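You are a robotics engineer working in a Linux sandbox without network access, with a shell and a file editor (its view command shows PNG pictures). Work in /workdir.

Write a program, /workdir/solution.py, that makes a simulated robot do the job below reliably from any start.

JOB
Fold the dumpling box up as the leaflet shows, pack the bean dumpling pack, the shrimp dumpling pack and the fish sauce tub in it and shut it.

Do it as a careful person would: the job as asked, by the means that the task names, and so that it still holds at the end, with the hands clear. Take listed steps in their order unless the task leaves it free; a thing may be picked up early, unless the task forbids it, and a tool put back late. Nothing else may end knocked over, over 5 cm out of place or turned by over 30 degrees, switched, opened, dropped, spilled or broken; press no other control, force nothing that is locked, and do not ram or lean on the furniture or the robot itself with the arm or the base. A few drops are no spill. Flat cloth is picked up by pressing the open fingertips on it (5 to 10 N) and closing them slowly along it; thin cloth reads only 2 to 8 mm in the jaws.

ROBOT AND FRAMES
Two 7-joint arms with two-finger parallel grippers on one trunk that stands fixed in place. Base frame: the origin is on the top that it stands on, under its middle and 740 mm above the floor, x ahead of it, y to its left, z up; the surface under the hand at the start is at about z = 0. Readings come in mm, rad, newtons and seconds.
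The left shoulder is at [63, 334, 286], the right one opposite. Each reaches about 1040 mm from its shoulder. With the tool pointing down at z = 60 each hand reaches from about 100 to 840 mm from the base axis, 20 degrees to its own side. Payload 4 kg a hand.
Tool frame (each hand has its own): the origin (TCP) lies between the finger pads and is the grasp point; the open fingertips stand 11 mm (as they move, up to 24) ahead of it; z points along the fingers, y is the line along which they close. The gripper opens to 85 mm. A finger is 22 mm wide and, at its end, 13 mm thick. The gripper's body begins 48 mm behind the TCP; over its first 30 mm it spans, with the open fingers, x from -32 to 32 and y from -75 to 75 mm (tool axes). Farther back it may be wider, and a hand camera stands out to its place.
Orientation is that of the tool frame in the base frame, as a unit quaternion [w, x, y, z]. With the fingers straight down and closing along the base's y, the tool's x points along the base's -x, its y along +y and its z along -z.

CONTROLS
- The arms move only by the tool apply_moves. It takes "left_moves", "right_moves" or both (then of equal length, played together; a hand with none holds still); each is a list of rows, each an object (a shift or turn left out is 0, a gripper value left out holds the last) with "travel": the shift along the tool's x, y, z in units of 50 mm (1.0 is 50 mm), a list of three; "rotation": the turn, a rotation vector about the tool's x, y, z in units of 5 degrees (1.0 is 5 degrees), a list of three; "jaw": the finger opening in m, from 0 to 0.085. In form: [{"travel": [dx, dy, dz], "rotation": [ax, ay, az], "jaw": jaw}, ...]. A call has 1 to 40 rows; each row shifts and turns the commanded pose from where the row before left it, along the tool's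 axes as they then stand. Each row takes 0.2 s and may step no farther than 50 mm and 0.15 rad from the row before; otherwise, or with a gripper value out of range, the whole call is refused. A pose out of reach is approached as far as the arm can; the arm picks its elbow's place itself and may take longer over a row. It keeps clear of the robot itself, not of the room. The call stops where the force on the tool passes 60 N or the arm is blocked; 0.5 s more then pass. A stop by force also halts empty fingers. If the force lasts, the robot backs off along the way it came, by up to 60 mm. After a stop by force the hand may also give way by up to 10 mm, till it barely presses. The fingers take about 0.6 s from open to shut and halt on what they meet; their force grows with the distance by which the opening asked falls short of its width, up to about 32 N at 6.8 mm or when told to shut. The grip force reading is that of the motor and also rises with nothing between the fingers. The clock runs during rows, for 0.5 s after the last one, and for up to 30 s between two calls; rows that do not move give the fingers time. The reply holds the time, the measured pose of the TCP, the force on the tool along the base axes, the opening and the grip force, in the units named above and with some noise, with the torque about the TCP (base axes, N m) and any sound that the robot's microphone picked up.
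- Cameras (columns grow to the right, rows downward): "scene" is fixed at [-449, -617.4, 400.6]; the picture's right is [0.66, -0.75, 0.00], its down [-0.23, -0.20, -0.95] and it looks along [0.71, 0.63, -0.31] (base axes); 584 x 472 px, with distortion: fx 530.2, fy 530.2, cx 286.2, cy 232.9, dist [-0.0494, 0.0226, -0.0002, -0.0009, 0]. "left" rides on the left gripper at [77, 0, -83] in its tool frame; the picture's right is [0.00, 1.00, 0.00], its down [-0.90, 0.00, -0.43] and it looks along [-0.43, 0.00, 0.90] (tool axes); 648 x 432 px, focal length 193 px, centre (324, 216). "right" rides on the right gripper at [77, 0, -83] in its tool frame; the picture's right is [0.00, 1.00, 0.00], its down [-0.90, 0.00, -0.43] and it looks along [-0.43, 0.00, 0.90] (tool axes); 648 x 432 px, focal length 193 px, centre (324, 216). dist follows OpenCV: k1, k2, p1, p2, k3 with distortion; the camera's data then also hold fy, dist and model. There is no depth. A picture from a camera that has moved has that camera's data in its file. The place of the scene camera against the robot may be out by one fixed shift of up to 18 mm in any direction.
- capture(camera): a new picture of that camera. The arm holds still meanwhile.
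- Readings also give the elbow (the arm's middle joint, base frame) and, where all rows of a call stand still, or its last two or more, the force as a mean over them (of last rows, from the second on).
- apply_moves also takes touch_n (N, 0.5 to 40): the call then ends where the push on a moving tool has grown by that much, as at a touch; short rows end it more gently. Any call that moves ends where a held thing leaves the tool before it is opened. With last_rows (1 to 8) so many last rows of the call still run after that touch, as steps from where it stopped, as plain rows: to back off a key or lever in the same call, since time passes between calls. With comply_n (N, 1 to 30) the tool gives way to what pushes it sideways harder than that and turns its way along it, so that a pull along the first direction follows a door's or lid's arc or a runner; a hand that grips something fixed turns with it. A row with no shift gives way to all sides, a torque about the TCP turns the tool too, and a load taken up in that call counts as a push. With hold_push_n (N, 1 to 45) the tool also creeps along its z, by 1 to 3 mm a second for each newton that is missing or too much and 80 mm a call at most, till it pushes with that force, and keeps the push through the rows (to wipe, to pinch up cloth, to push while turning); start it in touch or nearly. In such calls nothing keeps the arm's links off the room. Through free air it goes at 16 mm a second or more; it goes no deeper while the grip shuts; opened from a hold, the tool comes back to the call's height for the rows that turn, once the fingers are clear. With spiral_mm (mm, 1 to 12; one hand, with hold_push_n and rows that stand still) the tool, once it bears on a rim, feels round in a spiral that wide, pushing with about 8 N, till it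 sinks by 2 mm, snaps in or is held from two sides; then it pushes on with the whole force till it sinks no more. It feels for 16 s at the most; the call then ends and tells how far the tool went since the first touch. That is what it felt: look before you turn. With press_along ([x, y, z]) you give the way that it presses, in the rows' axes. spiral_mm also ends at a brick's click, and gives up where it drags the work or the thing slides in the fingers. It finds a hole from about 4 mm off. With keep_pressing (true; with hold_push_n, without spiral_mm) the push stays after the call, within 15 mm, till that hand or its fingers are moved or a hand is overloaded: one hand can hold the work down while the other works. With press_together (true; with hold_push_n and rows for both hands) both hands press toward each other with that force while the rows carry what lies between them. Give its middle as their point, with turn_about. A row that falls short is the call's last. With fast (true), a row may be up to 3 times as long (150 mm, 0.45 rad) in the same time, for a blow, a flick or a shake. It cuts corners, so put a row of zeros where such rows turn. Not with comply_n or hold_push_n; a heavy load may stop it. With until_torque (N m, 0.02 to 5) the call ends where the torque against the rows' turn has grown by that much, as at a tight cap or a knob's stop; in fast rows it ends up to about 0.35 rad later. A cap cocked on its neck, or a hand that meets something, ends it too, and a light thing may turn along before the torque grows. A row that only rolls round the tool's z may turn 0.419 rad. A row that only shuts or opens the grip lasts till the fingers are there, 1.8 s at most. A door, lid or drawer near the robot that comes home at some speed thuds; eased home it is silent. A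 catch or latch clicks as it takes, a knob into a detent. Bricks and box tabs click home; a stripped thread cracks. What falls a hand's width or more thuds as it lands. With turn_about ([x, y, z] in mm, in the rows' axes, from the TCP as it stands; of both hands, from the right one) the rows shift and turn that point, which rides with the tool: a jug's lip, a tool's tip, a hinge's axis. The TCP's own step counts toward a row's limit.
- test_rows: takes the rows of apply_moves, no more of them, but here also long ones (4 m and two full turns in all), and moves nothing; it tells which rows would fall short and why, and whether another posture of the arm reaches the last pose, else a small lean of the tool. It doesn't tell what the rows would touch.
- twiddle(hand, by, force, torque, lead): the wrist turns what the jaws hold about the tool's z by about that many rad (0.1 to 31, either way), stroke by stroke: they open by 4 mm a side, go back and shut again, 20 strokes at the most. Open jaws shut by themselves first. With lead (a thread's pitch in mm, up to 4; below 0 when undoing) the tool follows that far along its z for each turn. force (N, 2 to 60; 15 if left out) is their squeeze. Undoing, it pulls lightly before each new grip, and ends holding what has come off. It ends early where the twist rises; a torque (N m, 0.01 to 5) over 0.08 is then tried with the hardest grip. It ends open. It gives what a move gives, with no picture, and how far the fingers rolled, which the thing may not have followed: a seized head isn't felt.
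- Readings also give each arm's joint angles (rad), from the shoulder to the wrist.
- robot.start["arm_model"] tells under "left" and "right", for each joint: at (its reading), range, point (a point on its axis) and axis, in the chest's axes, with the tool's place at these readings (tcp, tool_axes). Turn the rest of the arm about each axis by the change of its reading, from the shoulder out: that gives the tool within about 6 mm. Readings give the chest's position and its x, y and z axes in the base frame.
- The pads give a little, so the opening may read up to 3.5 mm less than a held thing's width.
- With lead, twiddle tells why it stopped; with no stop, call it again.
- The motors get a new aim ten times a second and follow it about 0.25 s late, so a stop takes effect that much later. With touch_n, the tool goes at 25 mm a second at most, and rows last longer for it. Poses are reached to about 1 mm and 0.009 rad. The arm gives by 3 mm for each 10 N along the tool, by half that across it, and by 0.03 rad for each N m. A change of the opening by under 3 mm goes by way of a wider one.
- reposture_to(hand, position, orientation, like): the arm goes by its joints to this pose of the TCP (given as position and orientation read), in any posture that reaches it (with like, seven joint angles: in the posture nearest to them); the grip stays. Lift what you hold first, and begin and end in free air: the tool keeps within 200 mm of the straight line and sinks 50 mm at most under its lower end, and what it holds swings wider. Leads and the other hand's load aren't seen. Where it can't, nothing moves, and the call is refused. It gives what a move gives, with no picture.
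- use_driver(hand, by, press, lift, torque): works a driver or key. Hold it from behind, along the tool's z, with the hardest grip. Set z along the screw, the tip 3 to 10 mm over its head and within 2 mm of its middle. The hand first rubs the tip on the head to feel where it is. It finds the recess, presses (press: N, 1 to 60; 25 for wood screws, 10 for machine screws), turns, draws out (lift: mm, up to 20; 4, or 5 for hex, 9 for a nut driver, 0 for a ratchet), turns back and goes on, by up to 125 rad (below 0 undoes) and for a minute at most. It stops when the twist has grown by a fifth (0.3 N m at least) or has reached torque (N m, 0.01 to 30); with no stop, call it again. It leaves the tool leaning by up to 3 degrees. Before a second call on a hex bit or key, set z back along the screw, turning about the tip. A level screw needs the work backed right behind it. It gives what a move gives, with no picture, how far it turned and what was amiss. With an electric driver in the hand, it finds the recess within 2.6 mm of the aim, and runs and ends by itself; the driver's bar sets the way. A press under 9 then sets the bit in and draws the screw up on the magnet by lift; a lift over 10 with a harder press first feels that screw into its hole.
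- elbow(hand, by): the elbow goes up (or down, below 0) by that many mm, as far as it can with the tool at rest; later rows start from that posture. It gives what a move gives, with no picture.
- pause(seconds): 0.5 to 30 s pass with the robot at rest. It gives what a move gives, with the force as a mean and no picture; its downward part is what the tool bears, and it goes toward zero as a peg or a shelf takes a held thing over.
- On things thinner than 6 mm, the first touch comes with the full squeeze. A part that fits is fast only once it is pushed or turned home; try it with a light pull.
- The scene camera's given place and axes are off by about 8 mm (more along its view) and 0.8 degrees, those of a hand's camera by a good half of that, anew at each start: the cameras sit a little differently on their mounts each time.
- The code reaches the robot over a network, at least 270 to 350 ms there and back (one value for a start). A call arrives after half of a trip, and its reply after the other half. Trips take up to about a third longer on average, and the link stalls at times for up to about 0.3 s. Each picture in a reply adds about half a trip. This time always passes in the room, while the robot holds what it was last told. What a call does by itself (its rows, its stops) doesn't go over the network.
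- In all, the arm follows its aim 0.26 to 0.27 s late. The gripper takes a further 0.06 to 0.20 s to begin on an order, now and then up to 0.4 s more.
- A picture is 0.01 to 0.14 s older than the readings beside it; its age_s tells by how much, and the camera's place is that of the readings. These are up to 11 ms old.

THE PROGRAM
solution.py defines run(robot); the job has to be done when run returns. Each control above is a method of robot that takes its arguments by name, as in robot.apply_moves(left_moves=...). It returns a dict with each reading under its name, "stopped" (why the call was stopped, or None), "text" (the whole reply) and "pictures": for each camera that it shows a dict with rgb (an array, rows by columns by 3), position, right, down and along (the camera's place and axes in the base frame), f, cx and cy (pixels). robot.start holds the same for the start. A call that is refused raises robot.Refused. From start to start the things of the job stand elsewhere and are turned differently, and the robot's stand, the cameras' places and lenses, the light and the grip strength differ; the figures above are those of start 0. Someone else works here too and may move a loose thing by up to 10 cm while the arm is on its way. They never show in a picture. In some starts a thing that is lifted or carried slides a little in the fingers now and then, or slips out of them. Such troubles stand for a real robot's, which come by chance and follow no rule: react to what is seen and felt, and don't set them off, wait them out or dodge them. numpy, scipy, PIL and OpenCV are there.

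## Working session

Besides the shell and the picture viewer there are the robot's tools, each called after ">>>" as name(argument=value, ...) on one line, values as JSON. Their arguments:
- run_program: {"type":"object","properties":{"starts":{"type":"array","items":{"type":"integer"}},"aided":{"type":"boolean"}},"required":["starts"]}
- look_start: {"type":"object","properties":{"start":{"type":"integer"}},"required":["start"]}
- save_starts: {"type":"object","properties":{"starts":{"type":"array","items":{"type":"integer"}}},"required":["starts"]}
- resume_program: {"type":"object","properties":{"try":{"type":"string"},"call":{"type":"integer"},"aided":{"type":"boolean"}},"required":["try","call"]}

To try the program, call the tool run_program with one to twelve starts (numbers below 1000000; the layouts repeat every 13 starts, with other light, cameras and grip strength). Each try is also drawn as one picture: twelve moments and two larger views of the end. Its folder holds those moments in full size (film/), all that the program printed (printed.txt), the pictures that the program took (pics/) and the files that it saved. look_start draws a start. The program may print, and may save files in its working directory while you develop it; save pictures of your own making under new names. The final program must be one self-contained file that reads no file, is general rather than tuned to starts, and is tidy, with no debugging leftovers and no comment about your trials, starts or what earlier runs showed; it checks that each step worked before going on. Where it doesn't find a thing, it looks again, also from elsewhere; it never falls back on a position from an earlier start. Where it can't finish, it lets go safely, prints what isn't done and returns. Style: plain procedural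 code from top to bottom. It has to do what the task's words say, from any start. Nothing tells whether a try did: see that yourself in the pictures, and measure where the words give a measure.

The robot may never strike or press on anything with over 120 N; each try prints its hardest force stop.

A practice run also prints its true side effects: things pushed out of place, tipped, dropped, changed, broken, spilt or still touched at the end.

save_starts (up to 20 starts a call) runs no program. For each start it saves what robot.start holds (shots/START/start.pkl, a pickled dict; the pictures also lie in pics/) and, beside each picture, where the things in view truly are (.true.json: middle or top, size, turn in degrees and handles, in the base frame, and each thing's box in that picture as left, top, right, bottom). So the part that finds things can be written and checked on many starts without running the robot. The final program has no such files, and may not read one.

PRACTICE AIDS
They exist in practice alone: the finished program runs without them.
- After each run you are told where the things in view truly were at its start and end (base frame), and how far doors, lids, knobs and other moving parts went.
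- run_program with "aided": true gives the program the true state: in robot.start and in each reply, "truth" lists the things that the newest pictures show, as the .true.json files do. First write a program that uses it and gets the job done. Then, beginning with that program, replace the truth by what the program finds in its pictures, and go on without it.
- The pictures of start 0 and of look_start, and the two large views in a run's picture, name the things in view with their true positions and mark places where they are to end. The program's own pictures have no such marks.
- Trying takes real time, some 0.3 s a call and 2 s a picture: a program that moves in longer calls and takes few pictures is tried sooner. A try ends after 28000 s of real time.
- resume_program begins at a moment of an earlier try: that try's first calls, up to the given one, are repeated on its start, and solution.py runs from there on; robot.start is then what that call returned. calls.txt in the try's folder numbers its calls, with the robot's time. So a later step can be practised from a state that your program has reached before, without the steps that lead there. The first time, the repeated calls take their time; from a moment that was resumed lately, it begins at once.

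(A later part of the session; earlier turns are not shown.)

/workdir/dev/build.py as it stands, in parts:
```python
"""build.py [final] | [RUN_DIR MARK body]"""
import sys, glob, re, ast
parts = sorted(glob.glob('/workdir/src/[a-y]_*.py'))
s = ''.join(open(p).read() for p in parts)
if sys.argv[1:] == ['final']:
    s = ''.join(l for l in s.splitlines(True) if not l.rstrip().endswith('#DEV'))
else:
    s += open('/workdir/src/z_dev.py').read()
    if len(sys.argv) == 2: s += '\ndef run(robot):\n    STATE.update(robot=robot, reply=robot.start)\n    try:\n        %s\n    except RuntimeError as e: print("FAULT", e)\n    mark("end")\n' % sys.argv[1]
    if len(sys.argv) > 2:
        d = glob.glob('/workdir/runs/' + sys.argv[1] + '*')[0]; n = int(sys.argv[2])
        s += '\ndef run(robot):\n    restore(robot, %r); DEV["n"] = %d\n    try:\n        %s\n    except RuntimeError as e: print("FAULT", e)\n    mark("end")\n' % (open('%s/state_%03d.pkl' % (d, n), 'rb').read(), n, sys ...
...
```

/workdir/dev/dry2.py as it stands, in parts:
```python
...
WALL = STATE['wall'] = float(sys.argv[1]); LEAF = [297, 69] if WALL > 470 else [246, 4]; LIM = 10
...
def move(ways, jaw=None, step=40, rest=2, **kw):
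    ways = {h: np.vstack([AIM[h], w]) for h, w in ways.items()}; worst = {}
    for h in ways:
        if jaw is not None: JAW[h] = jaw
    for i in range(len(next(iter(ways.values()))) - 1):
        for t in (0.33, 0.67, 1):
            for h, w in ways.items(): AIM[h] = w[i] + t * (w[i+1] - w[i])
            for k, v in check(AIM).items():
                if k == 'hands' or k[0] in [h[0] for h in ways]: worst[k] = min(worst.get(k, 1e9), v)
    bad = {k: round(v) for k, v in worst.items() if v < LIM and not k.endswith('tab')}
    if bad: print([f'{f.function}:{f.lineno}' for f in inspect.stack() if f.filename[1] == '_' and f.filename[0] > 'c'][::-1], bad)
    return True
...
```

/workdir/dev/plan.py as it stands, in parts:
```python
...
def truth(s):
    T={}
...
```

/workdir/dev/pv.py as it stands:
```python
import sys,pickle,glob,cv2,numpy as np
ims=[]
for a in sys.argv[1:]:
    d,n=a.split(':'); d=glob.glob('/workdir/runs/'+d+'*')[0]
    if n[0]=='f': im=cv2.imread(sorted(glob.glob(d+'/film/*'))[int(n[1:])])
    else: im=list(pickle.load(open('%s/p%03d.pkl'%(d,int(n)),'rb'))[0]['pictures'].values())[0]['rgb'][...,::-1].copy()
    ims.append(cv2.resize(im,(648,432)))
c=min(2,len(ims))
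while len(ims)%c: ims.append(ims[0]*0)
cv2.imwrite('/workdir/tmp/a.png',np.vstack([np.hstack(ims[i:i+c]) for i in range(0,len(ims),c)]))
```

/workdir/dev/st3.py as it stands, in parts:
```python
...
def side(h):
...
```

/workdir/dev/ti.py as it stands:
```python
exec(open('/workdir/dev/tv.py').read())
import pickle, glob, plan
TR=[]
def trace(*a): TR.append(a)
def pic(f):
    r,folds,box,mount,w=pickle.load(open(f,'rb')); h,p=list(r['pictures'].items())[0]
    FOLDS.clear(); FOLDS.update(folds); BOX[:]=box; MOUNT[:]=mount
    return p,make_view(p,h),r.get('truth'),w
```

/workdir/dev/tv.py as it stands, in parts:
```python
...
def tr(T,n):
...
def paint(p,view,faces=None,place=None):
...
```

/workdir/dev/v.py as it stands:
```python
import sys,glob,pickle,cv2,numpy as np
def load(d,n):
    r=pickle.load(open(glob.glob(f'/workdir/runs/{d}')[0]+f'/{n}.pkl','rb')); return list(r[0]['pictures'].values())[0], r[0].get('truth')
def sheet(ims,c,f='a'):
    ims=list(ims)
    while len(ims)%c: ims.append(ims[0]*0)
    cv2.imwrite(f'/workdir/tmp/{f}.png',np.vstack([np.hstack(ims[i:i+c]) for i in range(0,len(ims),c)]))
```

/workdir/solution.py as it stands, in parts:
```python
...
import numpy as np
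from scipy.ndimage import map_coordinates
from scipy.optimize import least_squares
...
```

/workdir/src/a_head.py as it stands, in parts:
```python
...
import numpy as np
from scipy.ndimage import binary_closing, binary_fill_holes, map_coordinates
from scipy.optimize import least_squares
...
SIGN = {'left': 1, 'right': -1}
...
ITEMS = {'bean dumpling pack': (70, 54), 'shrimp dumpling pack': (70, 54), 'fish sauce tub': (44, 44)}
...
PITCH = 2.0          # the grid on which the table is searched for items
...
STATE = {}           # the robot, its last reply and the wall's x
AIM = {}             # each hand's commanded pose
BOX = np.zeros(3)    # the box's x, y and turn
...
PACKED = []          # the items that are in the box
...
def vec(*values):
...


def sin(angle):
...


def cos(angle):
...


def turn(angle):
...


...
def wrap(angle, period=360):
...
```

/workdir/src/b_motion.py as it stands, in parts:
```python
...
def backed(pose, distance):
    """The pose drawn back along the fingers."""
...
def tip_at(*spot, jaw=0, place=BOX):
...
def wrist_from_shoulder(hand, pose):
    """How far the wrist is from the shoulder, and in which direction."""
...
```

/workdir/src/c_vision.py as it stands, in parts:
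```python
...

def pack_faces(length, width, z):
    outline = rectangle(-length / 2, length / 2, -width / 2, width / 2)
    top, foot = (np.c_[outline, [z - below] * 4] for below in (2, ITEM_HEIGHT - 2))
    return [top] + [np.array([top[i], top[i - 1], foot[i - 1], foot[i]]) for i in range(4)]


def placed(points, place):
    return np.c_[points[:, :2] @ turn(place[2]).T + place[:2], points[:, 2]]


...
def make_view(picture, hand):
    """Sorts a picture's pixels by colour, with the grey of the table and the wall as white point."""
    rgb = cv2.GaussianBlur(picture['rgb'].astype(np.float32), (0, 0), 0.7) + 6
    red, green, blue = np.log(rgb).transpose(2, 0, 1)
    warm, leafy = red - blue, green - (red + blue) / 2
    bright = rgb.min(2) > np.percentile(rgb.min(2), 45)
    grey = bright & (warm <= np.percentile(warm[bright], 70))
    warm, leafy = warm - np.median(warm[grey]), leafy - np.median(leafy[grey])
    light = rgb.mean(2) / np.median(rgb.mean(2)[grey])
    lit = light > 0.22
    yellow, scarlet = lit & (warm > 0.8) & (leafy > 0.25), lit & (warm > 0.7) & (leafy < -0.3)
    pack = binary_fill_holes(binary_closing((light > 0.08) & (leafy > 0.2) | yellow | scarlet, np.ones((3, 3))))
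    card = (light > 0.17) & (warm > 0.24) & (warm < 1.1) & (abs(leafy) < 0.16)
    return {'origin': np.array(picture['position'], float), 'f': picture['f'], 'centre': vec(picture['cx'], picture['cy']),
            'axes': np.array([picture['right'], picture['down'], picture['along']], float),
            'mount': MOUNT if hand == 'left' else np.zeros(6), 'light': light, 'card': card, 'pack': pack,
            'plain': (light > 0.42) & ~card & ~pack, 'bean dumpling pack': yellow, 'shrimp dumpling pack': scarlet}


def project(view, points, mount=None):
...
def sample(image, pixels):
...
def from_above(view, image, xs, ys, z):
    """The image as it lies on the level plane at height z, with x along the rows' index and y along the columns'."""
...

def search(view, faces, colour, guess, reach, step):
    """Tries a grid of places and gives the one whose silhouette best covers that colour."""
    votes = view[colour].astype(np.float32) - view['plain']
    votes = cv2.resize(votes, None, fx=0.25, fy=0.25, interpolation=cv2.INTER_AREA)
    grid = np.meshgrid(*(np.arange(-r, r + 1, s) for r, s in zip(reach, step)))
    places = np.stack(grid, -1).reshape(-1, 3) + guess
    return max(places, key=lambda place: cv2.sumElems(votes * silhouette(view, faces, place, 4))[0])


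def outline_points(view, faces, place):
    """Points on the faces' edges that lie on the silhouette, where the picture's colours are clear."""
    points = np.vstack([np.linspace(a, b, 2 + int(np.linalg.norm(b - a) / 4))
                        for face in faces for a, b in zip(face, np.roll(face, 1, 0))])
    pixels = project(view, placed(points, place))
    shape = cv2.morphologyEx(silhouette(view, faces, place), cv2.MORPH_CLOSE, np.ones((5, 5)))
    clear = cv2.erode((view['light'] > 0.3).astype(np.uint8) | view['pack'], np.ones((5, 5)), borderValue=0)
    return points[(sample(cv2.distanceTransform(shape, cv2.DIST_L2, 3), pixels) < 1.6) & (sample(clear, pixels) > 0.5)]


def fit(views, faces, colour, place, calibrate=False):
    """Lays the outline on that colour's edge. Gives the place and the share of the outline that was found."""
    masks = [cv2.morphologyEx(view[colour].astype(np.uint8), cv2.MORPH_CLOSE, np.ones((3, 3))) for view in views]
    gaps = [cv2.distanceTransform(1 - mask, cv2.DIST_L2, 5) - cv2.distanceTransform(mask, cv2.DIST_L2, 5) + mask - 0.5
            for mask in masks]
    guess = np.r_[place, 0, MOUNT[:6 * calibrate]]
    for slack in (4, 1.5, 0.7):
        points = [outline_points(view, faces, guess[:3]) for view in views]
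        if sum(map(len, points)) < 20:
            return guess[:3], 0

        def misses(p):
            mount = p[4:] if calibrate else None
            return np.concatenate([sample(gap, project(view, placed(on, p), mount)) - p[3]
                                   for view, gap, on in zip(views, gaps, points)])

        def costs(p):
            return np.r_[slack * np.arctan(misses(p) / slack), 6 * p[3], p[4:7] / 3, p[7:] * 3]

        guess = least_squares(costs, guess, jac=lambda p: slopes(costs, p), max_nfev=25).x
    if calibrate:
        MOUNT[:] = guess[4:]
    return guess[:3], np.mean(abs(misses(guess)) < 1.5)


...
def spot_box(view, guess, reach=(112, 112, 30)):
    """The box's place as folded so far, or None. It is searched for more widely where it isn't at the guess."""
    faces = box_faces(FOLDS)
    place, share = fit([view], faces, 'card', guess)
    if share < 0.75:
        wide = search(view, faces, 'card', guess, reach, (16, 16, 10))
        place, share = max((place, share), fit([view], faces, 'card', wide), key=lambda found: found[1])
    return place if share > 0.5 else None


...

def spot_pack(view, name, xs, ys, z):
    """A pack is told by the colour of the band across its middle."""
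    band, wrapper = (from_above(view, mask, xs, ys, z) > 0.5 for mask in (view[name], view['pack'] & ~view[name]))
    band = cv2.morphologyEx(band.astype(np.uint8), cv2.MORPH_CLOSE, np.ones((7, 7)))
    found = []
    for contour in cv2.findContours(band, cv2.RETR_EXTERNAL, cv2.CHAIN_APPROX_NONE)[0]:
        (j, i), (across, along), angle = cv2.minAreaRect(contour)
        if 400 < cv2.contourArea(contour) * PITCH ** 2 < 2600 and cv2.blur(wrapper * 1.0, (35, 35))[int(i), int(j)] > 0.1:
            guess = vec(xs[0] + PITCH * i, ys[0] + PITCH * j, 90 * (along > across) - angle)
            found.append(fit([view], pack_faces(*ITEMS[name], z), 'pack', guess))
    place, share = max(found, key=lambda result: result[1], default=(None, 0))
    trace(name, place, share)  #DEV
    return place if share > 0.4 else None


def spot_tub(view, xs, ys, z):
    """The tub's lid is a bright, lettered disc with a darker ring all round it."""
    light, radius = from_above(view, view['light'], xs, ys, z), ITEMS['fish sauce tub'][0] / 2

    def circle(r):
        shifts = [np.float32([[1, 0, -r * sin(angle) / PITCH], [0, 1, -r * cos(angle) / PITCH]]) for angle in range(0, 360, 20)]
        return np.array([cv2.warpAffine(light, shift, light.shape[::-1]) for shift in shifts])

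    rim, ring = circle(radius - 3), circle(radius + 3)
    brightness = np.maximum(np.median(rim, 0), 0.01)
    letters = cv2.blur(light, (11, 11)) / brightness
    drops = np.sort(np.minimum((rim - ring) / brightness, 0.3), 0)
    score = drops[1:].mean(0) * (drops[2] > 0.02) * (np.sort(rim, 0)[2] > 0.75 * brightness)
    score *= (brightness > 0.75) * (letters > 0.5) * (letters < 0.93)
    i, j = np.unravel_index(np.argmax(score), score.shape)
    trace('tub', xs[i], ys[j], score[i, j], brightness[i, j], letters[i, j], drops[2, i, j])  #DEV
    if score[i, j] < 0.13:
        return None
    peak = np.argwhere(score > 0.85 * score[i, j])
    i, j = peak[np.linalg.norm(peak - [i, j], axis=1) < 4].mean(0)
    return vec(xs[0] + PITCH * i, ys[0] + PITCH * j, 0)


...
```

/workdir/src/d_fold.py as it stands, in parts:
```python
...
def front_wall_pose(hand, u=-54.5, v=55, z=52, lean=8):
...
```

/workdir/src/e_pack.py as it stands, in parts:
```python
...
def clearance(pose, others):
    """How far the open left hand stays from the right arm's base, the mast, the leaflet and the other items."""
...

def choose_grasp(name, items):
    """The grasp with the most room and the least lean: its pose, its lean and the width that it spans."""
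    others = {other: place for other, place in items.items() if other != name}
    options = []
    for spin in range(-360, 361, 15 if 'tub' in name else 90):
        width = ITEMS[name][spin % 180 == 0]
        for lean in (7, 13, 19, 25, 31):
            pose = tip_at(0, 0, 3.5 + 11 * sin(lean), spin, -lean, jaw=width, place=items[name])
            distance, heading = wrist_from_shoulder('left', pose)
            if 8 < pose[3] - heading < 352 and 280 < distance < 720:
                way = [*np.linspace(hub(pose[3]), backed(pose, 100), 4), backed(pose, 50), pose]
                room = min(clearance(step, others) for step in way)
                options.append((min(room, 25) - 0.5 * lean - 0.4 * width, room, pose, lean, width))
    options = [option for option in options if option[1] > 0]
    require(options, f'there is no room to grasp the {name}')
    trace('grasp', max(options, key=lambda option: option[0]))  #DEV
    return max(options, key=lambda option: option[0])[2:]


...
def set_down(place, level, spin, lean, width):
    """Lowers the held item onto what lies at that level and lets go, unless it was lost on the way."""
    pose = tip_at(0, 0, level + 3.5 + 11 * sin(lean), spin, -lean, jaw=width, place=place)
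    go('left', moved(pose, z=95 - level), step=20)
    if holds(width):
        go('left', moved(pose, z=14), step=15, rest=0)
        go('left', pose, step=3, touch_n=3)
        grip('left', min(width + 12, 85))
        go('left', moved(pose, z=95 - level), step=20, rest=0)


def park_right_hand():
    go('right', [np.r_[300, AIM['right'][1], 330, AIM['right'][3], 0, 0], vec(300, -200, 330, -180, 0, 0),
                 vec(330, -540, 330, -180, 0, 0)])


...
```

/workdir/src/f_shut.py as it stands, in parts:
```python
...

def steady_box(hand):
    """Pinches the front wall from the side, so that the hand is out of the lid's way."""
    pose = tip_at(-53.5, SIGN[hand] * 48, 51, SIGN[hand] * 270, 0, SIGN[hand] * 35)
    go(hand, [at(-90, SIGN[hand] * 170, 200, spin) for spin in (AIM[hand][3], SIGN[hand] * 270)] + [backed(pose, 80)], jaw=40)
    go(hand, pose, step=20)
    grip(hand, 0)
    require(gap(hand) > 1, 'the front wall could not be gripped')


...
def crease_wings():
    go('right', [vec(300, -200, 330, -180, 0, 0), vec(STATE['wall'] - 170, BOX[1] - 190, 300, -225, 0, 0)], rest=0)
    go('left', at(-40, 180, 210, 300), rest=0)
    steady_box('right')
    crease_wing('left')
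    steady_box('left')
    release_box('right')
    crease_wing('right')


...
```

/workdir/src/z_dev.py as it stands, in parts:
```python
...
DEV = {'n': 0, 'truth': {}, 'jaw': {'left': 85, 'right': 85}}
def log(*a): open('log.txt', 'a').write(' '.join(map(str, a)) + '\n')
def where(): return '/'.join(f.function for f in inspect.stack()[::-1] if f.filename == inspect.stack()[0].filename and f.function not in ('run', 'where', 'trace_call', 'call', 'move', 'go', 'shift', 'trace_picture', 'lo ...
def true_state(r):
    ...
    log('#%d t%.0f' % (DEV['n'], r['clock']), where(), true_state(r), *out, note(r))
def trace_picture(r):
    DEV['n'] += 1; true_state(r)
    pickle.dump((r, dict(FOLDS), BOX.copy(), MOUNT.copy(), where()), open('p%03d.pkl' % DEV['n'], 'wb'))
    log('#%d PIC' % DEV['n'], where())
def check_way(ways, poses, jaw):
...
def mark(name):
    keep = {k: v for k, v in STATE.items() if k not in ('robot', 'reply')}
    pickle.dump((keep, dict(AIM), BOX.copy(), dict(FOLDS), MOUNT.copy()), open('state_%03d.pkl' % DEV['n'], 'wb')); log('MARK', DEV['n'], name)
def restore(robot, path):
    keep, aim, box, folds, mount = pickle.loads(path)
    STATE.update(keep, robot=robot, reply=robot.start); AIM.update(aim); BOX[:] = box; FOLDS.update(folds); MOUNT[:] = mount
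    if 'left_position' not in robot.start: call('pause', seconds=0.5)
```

```bash
cd /workdir; cat dev/tv.py; ls runs/042_start*/p0*.pkl | head -40 | tr '\n' ' '; ls runs/036_start0/pics | tail -12
```

```text
import sys,time; sys.path.insert(0,'/workdir/dev')
from v import *
exec(open('/workdir/src/a_head.py').read()); exec(open('/workdir/src/c_vision.py').read())
np.set_printoptions(precision=1,suppress=True,linewidth=200)
def tr(T,n):
    for t in T or []:
        if t['name']==n: return vec(*t['centre'][:2],wrap(t['yaw']+90*(n=='dumpling box')))
def paint(p,view,faces=None,place=None):
    im=p['rgb'][...,::-1].copy()
    m=np.zeros_like(im); m[view['card']]=(0,128,255); m[view['pack']]=(0,200,0); m[view['plain']]=(200,200,200); m[view['bean dumpling pack']]=(0,255,255); m[view['shrimp dumpling pack']]=(0,0,255)
    if faces is not None:
        for x,y in project(view,placed(outline_points(view,faces,place),place)): cv2.circle(m,(int(round(x)),int(round(y))),1,(255,0,0),-1)
    return m
runs/042_start0/p006.pkl runs/042_start0/p008.pkl runs/042_start0/p010.pkl runs/042_start0/p015.pkl runs/042_start0/p017.pkl runs/042_start0/p020.pkl runs/042_start11/p006.pkl runs/042_start11/p008.pkl runs/042_start11/p010.pkl runs/042_start11/p015.pkl runs/042_start11/p017.pkl runs/042_start11/p020.pkl runs/042_start2/p006.pkl runs/042_start2/p008.pkl runs/042_start2/p010.pkl runs/042_start2/p015.pkl runs/042_start2/p017.pkl runs/042_start2/p020.pkl runs/042_start4/p006.pkl runs/042_start4/p008.pkl runs/042_start4/p010.pkl runs/042_start4/p015.pkl runs/042_start4/p017.pkl runs/042_start4/p020.pkl 247_left.json
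247_left.png
257_left.json
257_left.png
259_left.json
259_left.png
270_left.json
270_left.png
272_left.json
272_left.png
301_scene.json
301_scene.png
```

```bash
cd /workdir; cat > tmp/t1.py <<'E'
exec(open('/workdir/dev/ti.py').read())
import json
ims=[]
def old(f):
    j=json.load(open(f+'.json')); j['rgb']=cv2.imread(f+'.png')[...,::-1]; return j
ps=[old('/workdir/runs/036_start0/pics/%d_left'%n) for n in (257,270)]+[pic('/workdir/runs/042_start%d/p015.pkl'%s)[0] for s in (4,11)]
for p,(x,y) in zip(ps,((435,345),(435,345),(100,-190),(110,-130))):
    v=make_view(p,'left'); xs,ys=np.arange(x+120,x-120,-0.7),np.arange(y+120,y-120,-0.7)
    m=paint(p,v)
    ims.append(np.vstack([np.dstack([from_above(v,im[...,c],xs,ys,18) for c in range(3)]) for im in (p['rgb'][...,::-1],m)]))
cv2.imwrite('/workdir/tmp/a.png',np.hstack([i[:680,:340] for i in ims]))
E
python3 tmp/t1.py
```

```text
[ WARN:0@2.380] global loadsave.cpp:1063 imwrite_ Unsupported depth image for selected encoder is fallbacked to CV_8U.
```

View /workdir/tmp/a.png

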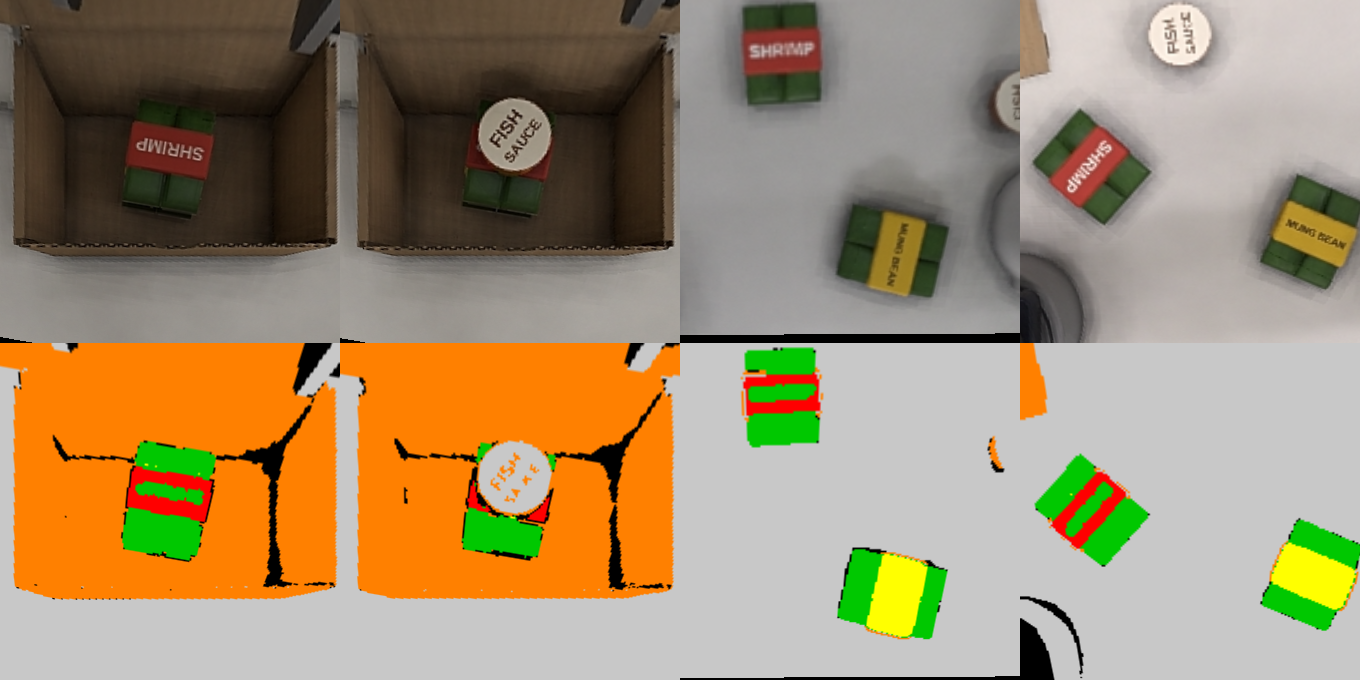

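```bash
cd /workdir; cat > tmp/t2.py <<'E'
exec(open('/workdir/dev/ti.py').read())
def spot2(view, name, xs, ys, z):
    band, pack = (from_above(view, view[colour], xs, ys, z - 3) > 0.5 for colour in (name, 'pack'))
    band = cv2.morphologyEx(band.astype(np.uint8), cv2.MORPH_CLOSE, np.ones((7, 7)))
    found=[]
    for contour in cv2.findContours(band, cv2.RETR_EXTERNAL, cv2.CHAIN_APPROX_NONE)[0]:
        (j, i), (across, along), angle = cv2.minAreaRect(contour)
        if 400 < cv2.contourArea(contour) * PITCH ** 2 < 2600:
            found.append((vec(xs[0] + PITCH * i, ys[0] + PITCH * j, 90 * (along > across) - angle), across*2, along*2))
    return found
for s in (0,2,4,11):
  for n in (15,17):
    p,v,T,w=pic('/workdir/runs/042_start%d/p%03d.pkl'%(s,n))
    for name in list(ITEMS)[:2]:
        t=tr(T,name)
        if t is None: continue
        xs,ys=(np.arange(c-120,c+120,PITCH) for c in t[:2])
        e=lambda q:np.r_[turn(-t[2])@(q-t)[:2],wrap(q[2]-t[2],180)]
        out=[]
        for g,a,b in spot2(v,name,xs,ys,18):
            out+=[e(g),round(a),round(b)]
            for L,W in ((70,54),(68,52)):
                q,sh=fit([v],pack_faces(L,W,18),'pack',g); out+=[e(q),round(sh,2)]
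        print(s,n,name[:4],*out)
E
python3 tmp/t2.py
```

```text
0 15 bean [-0.1  2.9 -3.4] 34 55 [4.6 1.5 2.9] 0.57 [3.4 1.3 1.4] 0.64
0 15 shri [ 0. -1.  1.] 28 50 [ 0.4 -0.9 -0. ] 0.87 [ 0.5 -1.3  0.1] 0.93
0 17 bean [-0.5  1.9  1. ] 31 53 [-1.9  1.7 -0.5] 0.85 [-1.2  2.1  0.5] 1.0
0 17 shri [ 1. -1.  1.] 26 50 [-1.  -1.5 -0.2] 0.8 [-1.1 -1.3 -0.6] 0.97
2 15 bean [ 0.6 -0.3  1.6] 52 34 [4.2 0.2 0.5] 0.56 [ 2.6 -0.5 -0.3] 0.77
2 15 shri [-0.1 -0.2  1. ] 27 52 [-0.9  0.1  0.7] 0.74 [-0.7 -0.2  0.8] 0.81
2 17 bean [0.2 0.2 1.6] 51 36 [4.8 0.  0.8] 0.65 [1.6 0.6 0.8] 0.89
2 17 shri [-0.8  0.3  1.4] 27 51 [-1.2 -0.3  1.1] 0.67 [-2.2  0.3  0.6] 0.88
4 15 bean [-0.6  0.5 -0.2] 33 53 [ 4.7  0.  -4.2] 0.57 [ 4.   0.4 -2.8] 0.61
4 15 shri [ 0.4 -0.1  0.6] 26 51 [ 4.1  1.4 -0.6] 0.54 [ 2.5  0.2 -1. ] 0.74
4 17 bean [-0.5 -0.5  0. ] 32 55 [ 3.9  0.7 -0.3] 0.43 [2.9 1.4 0.6] 0.5
4 17 shri [ 1.1  0.9 -3. ] 26 50 [-1.4 -1.4 -0.2] 0.51 [ 0.3  0.1 -0.2] 0.84
11 15 bean [-0.1 -1.2 -0.2] 54 32 [-1.4  0.2  1.5] 0.59 [-0.5  0.5  0.4] 0.77
11 15 shri [1.1 0.4 0. ] 26 52 [-1.2  0.4  0.9] 0.62 [-0.5 -0.2  0.9] 0.85
11 17 bean [ 0.4 -1.2  0.4] 55 33 [-4.2 -0.   1.1] 0.47 [-3.2  0.4  0.3] 0.55
11 17 shri [ 1. -2. -1.] 26 55 [-0.1 -0.1  1.2] 0.8 [-0.2 -0.1  0.5] 0.88
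```

```bash
cd /workdir; python3 - <<'E'
p='src/c_vision.py'; s=open(p).read()
s=s[:s.index('def pack_faces')]+s[s.index('def placed'):]
s=s[:s.index('def spot_pack')]+'''def spot_pack(view, name, xs, ys, z):
    """A pack is told by the colour of the band across its middle, which has green wrapper on either side."""
    band = (from_above(view, view[name], xs, ys, z - 3) > 0.5).astype(np.uint8)
    ends = np.array([(u, v, z - 3) for u in (-28, -23, 23, 28) for v in range(-18, 19, 6)])
    best, best_share = None, 0.6
    for contour in cv2.findContours(cv2.morphologyEx(band, cv2.MORPH_CLOSE, np.ones((7, 7))), cv2.RETR_EXTERNAL, cv2.CHAIN_APPROX_NONE)[0]:
        (j, i), size, angle = cv2.minAreaRect(contour)
        place = vec(xs[0] + PITCH * i, ys[0] + PITCH * j, 90 * (size[1] > size[0]) - angle)
        share = sample(view['green'], project(view, placed(ends, place))).mean()
        if 18 < PITCH * min(size) < 44 and 40 < PITCH * max(size) < 72 and share > best_share:
            best, best_share = place, share
    trace(name, best, best_share)  #DEV
    return best


'''+s[s.index('def spot_tub'):]
s=s.replace('''    pack = binary_fill_holes(binary_closing((light > 0.08) & (leafy > 0.2) | yellow | scarlet, np.ones((3, 3))))
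''','''    green = (light > 0.08) & (leafy > 0.2) & ~yellow
''').replace("'card': card, 'pack': pack,","'card': card, 'green': green,").replace("(light > 0.42) & ~card & ~pack,","(light > 0.42) & ~(card | green | yellow | scarlet),")
s=s.replace("(view['light'] > 0.3).astype(np.uint8) | view['pack']","(view['light'] > 0.3).astype(np.uint8)")
s=s.replace("red, green, blue = np.log(rgb).transpose(2, 0, 1)\n    warm, leafy = red - blue, green - (red + blue) / 2","r, g, b = np.log(rgb).transpose(2, 0, 1)\n    warm, leafy = r - b, g - (r + b) / 2")
s=s.replace("def search(view, faces, colour, guess","def search(view, faces, guess").replace("def fit(views, faces, colour, place","def fit(views, faces, place").replace("view[colour]","view['card']").replace("faces, 'card', ","faces, ").replace("best covers that colour","best covers the card").replace("on that colour's edge","on the card's edge")
open(p,'w').write(s)
p='src/d_fold.py'; s=open(p).read(); s=s.replace("faces, 'card', ","faces, "); open(p,'w').write(s)
p='src/a_head.py'; s=open(p).read(); s=s.replace("import binary_closing, binary_fill_holes, map_coordinates","import map_coordinates"); open(p,'w').write(s)
p='dev/tv.py'; s=open(p).read(); s=s.replace("view['pack']","view['green']"); open(p,'w').write(s)
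p='src/z_dev.py'; s=open(p).read()
s=s.replace("keep = {k: v for k, v in STATE.items() if k not in ('robot', 'reply')}","keep = {k: v for k, v in STATE.items() if k not in ('robot', 'reply')}; keep['packed'] = list(PACKED)")
s=s.replace("    STATE.update(keep, robot","    PACKED[:] = keep.pop('packed', [])\n    STATE.update(keep, robot")
s=s.replace("def trace_picture(r):\n    DEV['n'] += 1; true_state(r)","def trace_picture(r):\n    DEV['n'] += 1; true_state(r); its = [(n[:4], t['centre'], t['yaw'], t.get('tilt')) for t in r.get('truth') or [] for n in [t['name']] if n in ITEMS and 'pack' in where()]")
s=s.replace("log('#%d PIC' % DEV['n'], where())","log('#%d PIC' % DEV['n'], where(), *its)")
open(p,'w').write(s)
E
cat > tmp/t3.py <<'E'
exec(open('/workdir/dev/ti.py').read())
import time
for s in (0,2,4,11):
  for n in (6,8,10,15,17):
    p,v,T,w=pic('/workdir/runs/042_start%d/p%03d.pkl'%(s,n)); out=[]; t0=time.time()
    T=list(plan.truth(s).values())
    for name in ITEMS:
        t=tr(T,name); q=spot_item(v,name,(170,-80),310)
        out+=[name[:4], None if q is None else np.r_[q[:2]-t[:2],wrap(q[2]-t[2],180)*('pack' in name)]]
    print(s,n,*out,'%.1fs'%(time.time()-t0))
E
python3 tmp/t3.py
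cat > tmp/dry_pack.py <<'E'
import plan
T=plan.truth(LAY)
PL={n:vec(*T[n]['centre'][:2],T[n]['yaw']*('pack' in n)) for n in ITEMS}
def spot_items(v,m,r): return {n:p for n,p in PL.items() if n not in PACKED}
def spot_item(*a): return 1
def holds(w): return True
def trace(*a):
    if a[0]=='grasp': print('   ',a[1][1:])
BOX[:]=WALL-54,345+1.1*(500-WALL),0
AIM.update(left=vec(WALL-135,BOX[1]+60,240,270,0,0),right=backed(front_wall_pose('right'),75))
E
python3 dev/dry2.py 500 "LAY=11; exec(open('tmp/dry_pack.py').read()); pack_items()" | uniq
```

```text
0 6 bean [ 4.   1.9 -0.9] shri [ 6.   8.6 -6.1] fish None 0.3s
0 8 bean None shri None fish None 0.2s
0 10 bean None shri None fish None 0.2s
0 15 bean [-2.4 -0.3 -1.7] shri [0. 1. 1.] fish [ 0.3  1.7 -0. ] 0.2s
0 17 bean None shri [-1.  2.  1.] fish [ 0.  1. -0.] 0.2s
2 6 bean [ 5.9 -4.   0.7] shri [ 0.8 -2.6 -6.5] fish [ 2. -7. -0.] 0.2s
2 8 bean None shri None fish None 0.2s
2 10 bean [ 1.1 -0.8  2.8] shri [-3.   4.5 -2.7] fish None 0.2s
2 15 bean [-0.1 -0.7  1.6] shri [-0.   0.1  1. ] fish [ 1.5  0.  -0. ] 0.2s
2 17 bean [ 0.3 -0.1  1.6] shri [0.8 0.  1. ] fish [ 1.  0. -0.] 0.2s
4 6 bean None shri [-7.  1. -3.] fish [-10.   -5.5  -0. ] 0.3s
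4 8 bean None shri None fish None 0.2s
4 10 bean None shri [-3.3 -6.1 -0.3] fish None 0.2s
4 15 bean [-0.5 -0.5 -0.2] shri [-0.3 -0.3 -0.5] fish [-1.7  0.7 -0. ] 0.2s
4 17 bean [ 0.1 -0.4  0. ] shri [-1.  0. -3.] fish None 0.2s
11 6 bean [ 4.4  4.8 -3.6] shri [ 1.3 -2.7 -0.9] fish [ 1. -3. -0.] 0.2s
11 8 bean None shri [-3.8  0.7  0.8] fish None 0.2s
11 10 bean None shri [-1.   6.9  0. ] fish None 0.2s
11 15 bean [0.8 1.3 0.4] shri [1.1 0.8 0.8] fish [ 0.   0.5 -0. ] 0.2s
11 17 bean [0.1 0.8 0.4] shri [ 2.2 -0.1  1.4] fish [ 0. -1. -0.] 0.2s
['pack_items:137', 'park_right_hand:100'] {'r-far': -10}
    (np.float64(13.932375300022244), array([  73., -220.,   23.,  247.,   29.,  -12.]), 31, 70)
['pack_items:140', 'pack_item:128', 'set_down:93'] {'l-j7': -15}
['pack_items:140', 'pack_item:128', 'set_down:94'] {'l-j7': 6}
['pack_items:140', 'pack_item:128', 'set_down:95'] {'l-j7': 8}
['pack_items:140', 'pack_item:128', 'set_down:96'] {'l-j7': -1}
    (np.float64(19.20519945159065), array([110., -62.,  22., 138., -13., -14.]), 19, 70)
['pack_items:140', 'pack_item:128', 'set_down:93'] {'l-j7': 0}
['pack_items:140', 'pack_item:128', 'set_down:94'] {'l-j7': 2}
['pack_items:140', 'pack_item:128', 'set_down:95'] {'l-j7': 5}
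['pack_items:140', 'pack_item:128', 'set_down:96'] {'l-j7': -15}
    (np.float64(25.500573536292407), array([ 203., -122.,   26.,  -60.,   -7.,    0.]), 7, 44)
```

```bash
cd /workdir; sed -i "s/if v < LIM and not k.endswith('tab')/if v < (-20 if 'j7' in k else LIM) and not k.endswith('tab')/" dev/dry2.py
python3 - <<'E'
p='/workdir/src/e_pack.py'; s=open(p).read()
s=s.replace("np.r_[300, AIM['right'][1], 330, AIM['right'][3], 0, 0]","np.r_[300, min(AIM['right'][1], 190), 290, AIM['right'][3], 0, 0]")
open(p,'w').write(s)
E
cat > tmp/feas.py <<'E'
import plan
rng=np.random.default_rng(0)
R=[]
def trace(*a): R.append(a[1])
for s in range(13):
    STATE['wall']=450 if s==2 else 500
    T=plan.truth(s); PL={n:vec(*T[n]['centre'][:2],T[n]['yaw']*('pack' in n)) for n in ITEMS}; out=[]
    for n in ITEMS:
        try: choose_grasp(n,PL); out.append('room %2.0f lean %2d w%d spin %4.0f'%(R[-1][1],R[-1][3],R[-1][4],R[-1][2][3]))
        except RuntimeError: out.append('NONE                          ')
        bad=0;N=0
        while N<12:
            a=rng.uniform(0,360); q=PL[n]+np.r_[rng.uniform(40,100)*vec(cos(a),sin(a)),0]
            r=40 if 'pack' in n else 24
            if min([np.hypot(*(q-o)[:2])-40 for m,o in PL.items() if m!=n]+[np.hypot(q[0]-60,q[1]+330)-55,np.hypot(q[0]+10,q[1])-55, T['leaflet']['centre'][0]-97-q[0]])<r: continue
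            N+=1
            try: choose_grasp(n,{**PL,n:q})
            except RuntimeError: bad+=1
        out[-1]+=' bad %d'%bad
        PL.pop(n)
    print(s,' | '.join(out))
E
python3 dev/dry2.py 500 "exec(open('tmp/feas.py').read())"
for w in 500 450; do echo wall $w; python3 dev/dry2.py $w "LAY=2; exec(open('tmp/dry_pack.py').read()); park_right_hand(); look_at_box(); crease_wings(); crease_tuck_flap(); shut_lid()" | uniq; done
```

```text
0 NONE                           bad 4 | room 31 lean  7 w54 spin   -1 bad 0 | room 28 lean  7 w44 spin  -90 bad 0
1 NONE                           bad 5 | NONE                           bad 6 | room 26 lean  7 w44 spin  -15 bad 0
2 room  8 lean  7 w54 spin  109 bad 6 | room 37 lean  7 w54 spin   23 bad 1 | room 26 lean 13 w44 spin  -75 bad 0
3 room 34 lean  7 w54 spin   36 bad 0 | room 15 lean 31 w54 spin    6 bad 2 | room 36 lean  7 w44 spin  -30 bad 5
4 NONE                           bad 8 | room 69 lean  7 w54 spin    3 bad 0 | NONE                           bad 10
5 room 26 lean  7 w54 spin  -12 bad 5 | room 36 lean  7 w54 spin  -62 bad 3 | NONE                           bad 12
6 room 20 lean  7 w54 spin  169 bad 1 | room 37 lean  7 w54 spin   48 bad 0 | room 27 lean  7 w44 spin  -60 bad 3
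7 NONE                           bad 3 | room 16 lean  7 w70 spin  250 bad 4 | room 32 lean  7 w44 spin  -60 bad 3
8 room  9 lean  7 w70 spin  187 bad 5 | NONE                           bad 9 | room 25 lean  7 w44 spin   15 bad 0
9 room 18 lean  7 w54 spin    9 bad 2 | room 56 lean  7 w54 spin   21 bad 0 | room 27 lean 31 w44 spin  -90 bad 6
10 room 25 lean  7 w54 spin  -80 bad 4 | room 11 lean  7 w70 spin  182 bad 7 | room 34 lean  7 w44 spin    0 bad 1
11 room 14 lean 31 w70 spin  247 bad 4 | room 19 lean 19 w70 spin  138 bad 1 | room 26 lean  7 w44 spin  -60 bad 0
12 room 38 lean 13 w54 spin  184 bad 0 | room 53 lean  7 w54 spin    1 bad 0 | room 28 lean  7 w44 spin  -60 bad 0
wall 500
['crease_wings:51', 'steady_box:8'] {'r-leaf': -1}
['crease_wings:51', 'steady_box:9'] {'r-leaf': 8}
['crease_wings:52', 'crease_wing:41'] {'l-wall': 4}
['crease_wings:52', 'crease_wing:42'] {'l-wall': 3}
['crease_wings:52', 'crease_wing:43'] {'l-wall': 8}
['crease_wings:54', 'release_box:16'] {'r-leaf': 0}
['crease_wings:55', 'crease_wing:36'] {'r-leaf': 7}
['crease_wings:55', 'crease_wing:41'] {'r-wall': 4}
['crease_wings:55', 'crease_wing:42'] {'r-wall': 3}
['crease_wings:55', 'crease_wing:43'] {'r-wall': 8}
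wall 450
['crease_wings:52', 'crease_wing:41'] {'l-wall': 4}
['crease_wings:52', 'crease_wing:42'] {'l-wall': 3}
['crease_wings:52', 'crease_wing:43'] {'l-wall': 8}
['crease_wings:55', 'crease_wing:41'] {'r-wall': 4}
['crease_wings:55', 'crease_wing:42'] {'r-wall': 3}
['crease_wings:55', 'crease_wing:43'] {'r-wall': 8}
```

```bash
cd /workdir; cat > tmp/dbg.py <<'E'
import plan
T=plan.truth(0); PL={n:vec(*T[n]['centre'][:2],T[n]['yaw']*('pack' in n)) for n in ITEMS}
n='bean dumpling pack'; it=PL.pop(n)
for spin in range(-360,361,90):
  for lean in (7,19):
    pose = tip_at(0, 0, 3.5 + 11 * sin(lean), spin, -lean, jaw=54, place=it); d,h=wrist_from_shoulder('left',pose)
    way = [*np.linspace(hub(pose[3]), backed(pose, 100), 4), backed(pose, 50), pose]
    if -100<pose[3]<300: print(pose, round(d), round(pose[3]-h), [round(clearance(p,PL)) for p in way])
E
python3 dev/dry2.py 500 "exec(open('tmp/dbg.py').read())"
```

```text
[ 182. -282.   24.  -15.   -2.   -7.] 660 65 [61, 59, 0, -42, -42, -35]
[ 181. -286.   25.  -15.   -5.  -18.] 721 67 [61, 49, -41, -50, -43, -30]
[ 182. -282.   24.   75.   -2.   -7.] 660 155 [75, 38, -13, -13, -9, -4]
[ 181. -286.   25.   75.   -5.  -18.] 721 157 [75, 23, -27, -25, -17, -11]
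[ 182. -282.   24.  165.   -2.   -7.] 660 245 [111, 59, 21, -6, -5, -4]
[ 181. -286.   25.  165.   -5.  -18.] 721 247 [111, 49, -17, -11, -11, -11]
[ 182. -282.   24.  255.   -2.   -7.] 660 335 [75, 81, 21, -13, -5, -4]
[ 181. -286.   25.  255.   -5.  -18.] 721 337 [75, 53, -17, -25, -17, -11]
```

```bash
cd /workdir; python3 - <<'E'
p='/workdir/src/e_pack.py'; s=open(p).read()
s=s.replace('''def choose_grasp(name, items):''','''def grasp_pose(place, level, spin, lean, width):
    """The hand round an item that lies at that level. It leans to its camera's side, as it has to in the box."""
    return tip_at(0, 0, level + 3.5 + 11 * sin(lean), 0, -lean, jaw=width, place=place + [0, 0, spin])


def choose_grasp(name, items):''')
s=s.replace("tip_at(0, 0, 3.5 + 11 * sin(lean), spin, -lean, jaw=width, place=items[name])","grasp_pose(items[name], 0, spin, lean, width)")
s=s.replace("    pose = tip_at(0, 0, level + 3.5 + 11 * sin(lean), spin, -lean, jaw=width, place=place)\n","    pose = grasp_pose(place, level, spin, lean, width)\n")
open(p,'w').write(s)
E
python3 dev/dry2.py 500 "exec(open('tmp/feas.py').read())"
```

```text
0 room 25 lean  7 w54 spin  255 bad 3 | room 34 lean  7 w54 spin  179 bad 0 | room 26 lean  7 w44 spin  -15 bad 0
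1 room 17 lean  7 w54 spin  240 bad 0 | room 23 lean 13 w54 spin  -60 bad 0 | room 32 lean  7 w44 spin    0 bad 0
2 room 31 lean  7 w54 spin  109 bad 0 | room 38 lean  7 w54 spin  203 bad 0 | room 24 lean  7 w44 spin  -45 bad 0
3 room 34 lean  7 w54 spin   36 bad 0 | room 15 lean 31 w54 spin  186 bad 0 | room 42 lean  7 w44 spin  -15 bad 0
4 room 30 lean  7 w54 spin  257 bad 0 | room 65 lean  7 w54 spin    3 bad 0 | room 26 lean 13 w44 spin  180 bad 0
5 room 26 lean  7 w54 spin  168 bad 0 | room 51 lean  7 w54 spin  -62 bad 0 | room 32 lean 13 w44 spin  165 bad 0
6 room 20 lean  7 w54 spin  169 bad 4 | room 37 lean  7 w54 spin   48 bad 0 | room 42 lean  7 w44 spin  -60 bad 0
7 room 26 lean  7 w54 spin  -59 bad 0 | room 33 lean  7 w54 spin  160 bad 0 | room 29 lean  7 w44 spin  -60 bad 0
8 room 34 lean  7 w70 spin  187 bad 1 | room  9 lean  7 w54 spin  -71 bad 0 | room 27 lean  7 w44 spin   15 bad 0
9 room 23 lean  7 w54 spin    9 bad 0 | room 56 lean  7 w54 spin   21 bad 0 | room 35 lean  7 w44 spin  -75 bad 0
10 room 25 lean  7 w54 spin  -80 bad 0 | room 19 lean  7 w54 spin  272 bad 1 | room 34 lean  7 w44 spin    0 bad 0
11 room 24 lean  7 w70 spin  247 bad 0 | room 29 lean  7 w70 spin  138 bad 0 | room 28 lean  7 w44 spin  -45 bad 0
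12 room 38 lean 13 w54 spin  184 bad 1 | room 39 lean  7 w54 spin    1 bad 0 | room 31 lean  7 w44 spin  -45 bad 0
```

```bash
cd /workdir; python3 - <<'E'
p='/workdir/src/f_shut.py'; s=open(p).read()
s=s.replace("def steady_box(hand):","def steady_box(hand, lean):").replace("0, SIGN[hand] * 35)","0, SIGN[hand] * lean)").replace("steady_box('right')","steady_box('right', 15)").replace("steady_box('left')","steady_box('left', 35)")
open(p,'w').write(s)
E
python3 dev/dry2.py 500 "LAY=11; exec(open('tmp/dry_pack.py').read()); pack_items(); crease_wings(); crease_tuck_flap(); shut_lid()" | uniq | grep -v wall
python3 dev/build.py 045_start11 219 "pack_items(); mark('wings'); crease_wings(); mark('tuck'); crease_tuck_flap(); mark('lid'); print(shut_lid())"
```

```text
    (np.float64(23.754263375091256), array([  67., -215.,   20.,  247.,    3.,    6.]), 7, 70)
    (np.float64(29.2902156459985), array([114., -59.,  20., 138.,   5.,  -5.]), 7, 70)
    (np.float64(27.963255140642367), array([ 204., -120.,   26.,  -45.,   -5.,    5.]), 7, 44)
['crease_wings:55', 'crease_wing:36'] {'r-leaf': 7}
045_start11 ['219 516.7 s capture\n']
```

>>> resume_program(try="045_start11", call=219, aided=true)

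```text
start 11: the program crashed; ended at 558 s after 13 calls; force stops 0; side effects: none; picture: runs/046_start11/film.png
truly, at the start (base frame, mm): dumpling box middle [188.0, 205.0, 1.0], turned -79.0 degrees; bean dumpling pack middle [66.0, -217.0, 9.0], turned 157.0 degrees; dumpling box inside top [192.0, 206.0, 2.0], turned -79.0 degrees; shrimp dumpling pack middle [113.0, -58.0, 9.0], turned 48.0 degrees; fish sauce tub middle [206.0, -122.0, 9.0], turned 9.0 degrees; leaflet middle [394.0, -143.0, 133.0], turned -91.0 degrees; dumpling box right inner wall middle [225.0, 16.0, 1.0], turned to 0.0 degrees (shut 90.0, open 0.0); dumpling box right back ear middle [293.0, 116.0, 1.0], turned to 0.0 degrees (shut 90.0, open 0.0); dumpling box right lid wing middle [379.0, 137.0, 1.0], turned to 0.0 degrees (shut 90.0, open 0.0); dumpling box right wall top middle [218.0, 51.0, 1.0], turned to 0.0 degrees (shut 90.0, open 0.0); dumpling box right outer wall middle [211.0, 87.0, 1.0], turned to -0.0 degrees (shut 90.0, open 0.0); dumpling box tuck flap middle [441.0, 253.0, 1.0], turned to -0.0 degrees (shut 90.0, open 0.0); dumpling box left lid wing middle [340.0, 339.0, 1.0], turned to 0.0 degrees (shut 90.0, open 0.0); dumpling box lid middle [359.0, 238.0, 1.0], turned to -0.0 degrees (shut 90.0, open 0.0); dumpling box left back ear middle [252.0, 326.0, 1.0], turned to 0.0 degrees (shut 90.0, open 0.0); dumpling box back wall middle [274.0, 221.0, 1.0], turned to -0.0 degrees (shut 90.0, open 0.0)
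truly, at the end (base frame, mm): dumpling box middle [445.0, 346.0, 1.0], turned -90.0 degrees; bean dumpling pack middle [230.0, 119.0, 9.0], turned 145.0 degrees; dumpling box inside top [449.0, 346.0, 2.0], turned -90.0 degrees; shrimp dumpling pack middle [113.0, -58.0, 9.0], turned 48.0 degrees; fish sauce tub middle [206.0, -122.0, 9.0], turned 9.0 degrees; dumpling box right outer wall middle [445.0, 260.0, 35.0], turned to 89.6 degrees (shut 90.0, open 0.0); dumpling box front wall middle [391.0, 346.0, 35.0], turned to 88.8 degrees (shut 90.0, open 0.0); dumpling box lid middle [498.0, 346.0, 121.0], turned to 1.0 degrees (shut 90.0, open 0.0); dumpling box back wall middle [499.0, 346.0, 35.0], turned to 90.1 degrees (shut 90.0, open 0.0); leaflet middle [394.0, -143.0, 133.0], turned -91.0 degrees; dumpling box left wall top middle [446.0, 430.0, 69.0], turned to 87.4 degrees (shut 90.0, open 0.0); dumpling box left inner wall middle [446.0, 427.0, 36.0], turned to 92.2 degrees (shut 90.0, open 0.0); cross slat middle [169.0, -541.0, 15.0], turned 0.0 degrees; dumpling box left lid wing middle [498.0, 449.0, 122.0], turned to 0.5 degrees (shut 90.0, open 0.0); cross slat middle [169.0, -597.0, 15.0], turned 0.0 degrees; cross slat middle [169.0, -485.0, 15.0], turned 0.0 degrees
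truly, parts that move: dumpling box right inner wall turns from 90 (shut) to 0 (open) degrees: 0 at the start, 0 to 108 on the way, 92 at the end; dumpling box right back ear turns from 90 (shut) to 0 (open) degrees: 0 at the start, 0 to 172 on the way, 89.5 at the end; dumpling box right lid wing turns from 90 (shut) to 0 (open) degrees: 0 at the start, 0 to 0.5 on the way, 0.3 at the end; dumpling box right wall top turns from 90 (shut) to 0 (open) degrees: 0 at the start, 0 to 88.2 on the way, 87.4 at the end; dumpling box right outer wall turns from 90 (shut) to 0 (open) degrees: -0 at the start, -0 to 90.4 on the way, 89.6 at the end; dumpling box tuck flap turns from 90 (shut) to 0 (open) degrees: -0 at the start, -0 to 0.6 on the way, 0.4 at the end; dumpling box left lid wing turns from 90 (shut) to 0 (open) degrees: 0 at the start, 0 to 0.6 on the way, 0.5 at the end; dumpling box lid turns from 90 (shut) to 0 (open) degrees: -0 at the start, -0 to 1.3 on the way, 1 at the end
Traceback (most recent call last):
  File "solution.py", line 1025, in run
    pack_items(); mark('wings'); crease_wings(); mark('tuck'); crease_tuck_flap(); mark('lid'); print(shut_lid())
    ~~~~~~~~~~^^
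  File "solution.py", line 854, in pack_items
    pack_item(name)
    ~~~~~~~~~^^^^^^
  File "solution.py", line 840, in pack_item
    go('left', [hub(AIM['left'][3], AIM['left'][2]), hub(180, 130)] + gate, step=30, rest=0)
    ~~^^^^^^^^^^^^^^^^^^^^^^^^^^^^^^^^^^^^^^^^^^^^^^^^^^^^^^^^^^^^^^^^^^^^^^^^^^^^^^^^^^^^^^
  File "solution.py", line 176, in go
    return move({hand: way}, **options)
  File "solution.py", line 157, in move
    reply = call('apply_moves', **rows, **options)
  File "solution.py", line 111, in call
    STATE['reply'] = getattr(STATE['robot'], control)(**arguments)
                     ~~~~~~~~~~~~~~~~~~~~~~~~~~~~~~~~^^^^^^^^^^^^^
Refused: row 1 steps farther than a row can; nothing moved
```

```bash
cd /workdir; cat runs/046*/log.txt | sed -E 's/(bw|fw|lbe|lfe|liw|low|lwt|rbe|rfe|riw|row|rwt)=[0-9]+ //g' | cut -c1-330; python3 dev/pv.py 046:223 046:225
```

```text
#220 t515 pack_items/park_right_hand B[445. 346.   1.] y0 t0 | r [-105.3 -889.8  332.5] e[ 5.1 -2.2  2.5] F[ 0.4 -0.5  0. ] g39.8 
#221 t518 pack_items B[445. 346.   1.] y0 t0 | l [ -92.8 -148.5  234.5] e[ 1.5  2.1 -5.5] F[ 0.3  0.2 -1.2] g84.7 
#222 t526 pack_items/pack_item/find_items  B[445. 346.   1.] y0 t0 | l [-281.9 -489.3  237.2] e[ 0.7 -0.7 -2.8] F[ 0.4 -0.  -0. ] g84.7 
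#223 PIC pack_items/pack_item/find_items ('bean', [66.0, -217.0, 9.0], 157.0, 0) ('shri', [113.0, -58.0, 9.0], 48.0, 0) ('fish', [206.0, -122.0, 9.0], 9.0, 0)
  >> bean dumpling pack [  66.6 -216.   -23.2] 1.0
  >> shrimp dumpling pack [114. -57.  45.] 1.0
  >> tub 206.0 -122.0 0.26701632 1.1429772 0.8755864 0.20508343
  >> grasp (np.float64(-6.674308353627509), np.float64(24.82569164637249), array([  67.3, -214.2,   20.4,  246.8,    2.8,    6.4]), 7, 70)
#224 t537 pack_items/pack_item/pick_up  B[445. 346.   1.] y0 t0 | l [-368.7 -551.1  117.9] e[ 1.4  1.  -1.8] F[ 0.  -0.4 -0.5] g84.7 
#225 PIC pack_items/pack_item/pick_up ('bean', [66.0, -217.0, 9.0], 157.0, 0) ('shri', [113.0, -58.0, 9.0], 48.0, 0) ('fish', [206.0, -122.0, 9.0], 9.0, 0)
  >> bean dumpling pack [  66.3 -215.   -23.2] 1.0
  >> shrimp dumpling pack None 0.6
  >> tub -83.41378784179688 -365.96551513671875 0.0 0.01 103.604866 0.0
  >> grasp (-6.5, np.float64(25.708155904599906), array([  67. , -213.2,   20.4,  246.8,    2.8,    6.4]), 7, 70)
#226 t540 pack_items/pack_item/pick_up  B[445. 346.   1.] y0 t0 | l [-372.9 -555.9   63.2] e[ 0.1  1.4 -1.9] F[-0.1 -0.3 -0.4] g84.7 
#227 t544 pack_items/pack_item/pick_up  B[445. 346.   1.] y0 t0 | l [-374.3 -562.8   19.1] e[ 0.9 -0.5 -1.3] F[-0.1 -0.2 -0.1] g84.7 
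#228 t546 pack_items/pack_item/pick_up/grip  B[445. 346.   1.] y0 t0 | l [-374.4 -562.8   18.4] e[ 0.4 -0.3 -1.5] F[-0.1  0.   0.3] g70.0 
#229 t548 pack_items/pack_item/pick_up  B[445. 346.   1.] y0 t0 | l [-371.5 -556.9   79.2] e[ 0.3 -1.   0.4] F[ 0.4 -0.  -0.2] g70.0 
#230 t551 pack_items/pack_item/pick_up B[445. 346.   1.] y0 t0 | l [-263.6 -437.7  129.6] e[-0.8  0.8 -0.4] F[ 0.4  0.6 -0.8] g70.0 
#231 t557 pack_items/pack_item B[445. 346.   1.] y0 t0 | l [-143.5 -196.9  130.9] e[-69.4 -36.1   0.9] F[-0.4  0.3  0. ] g62.2 ['heard: thud', 'stopped in row 24 (left hand): the held thing left the tool; the commanded pose is now the measured one']
```

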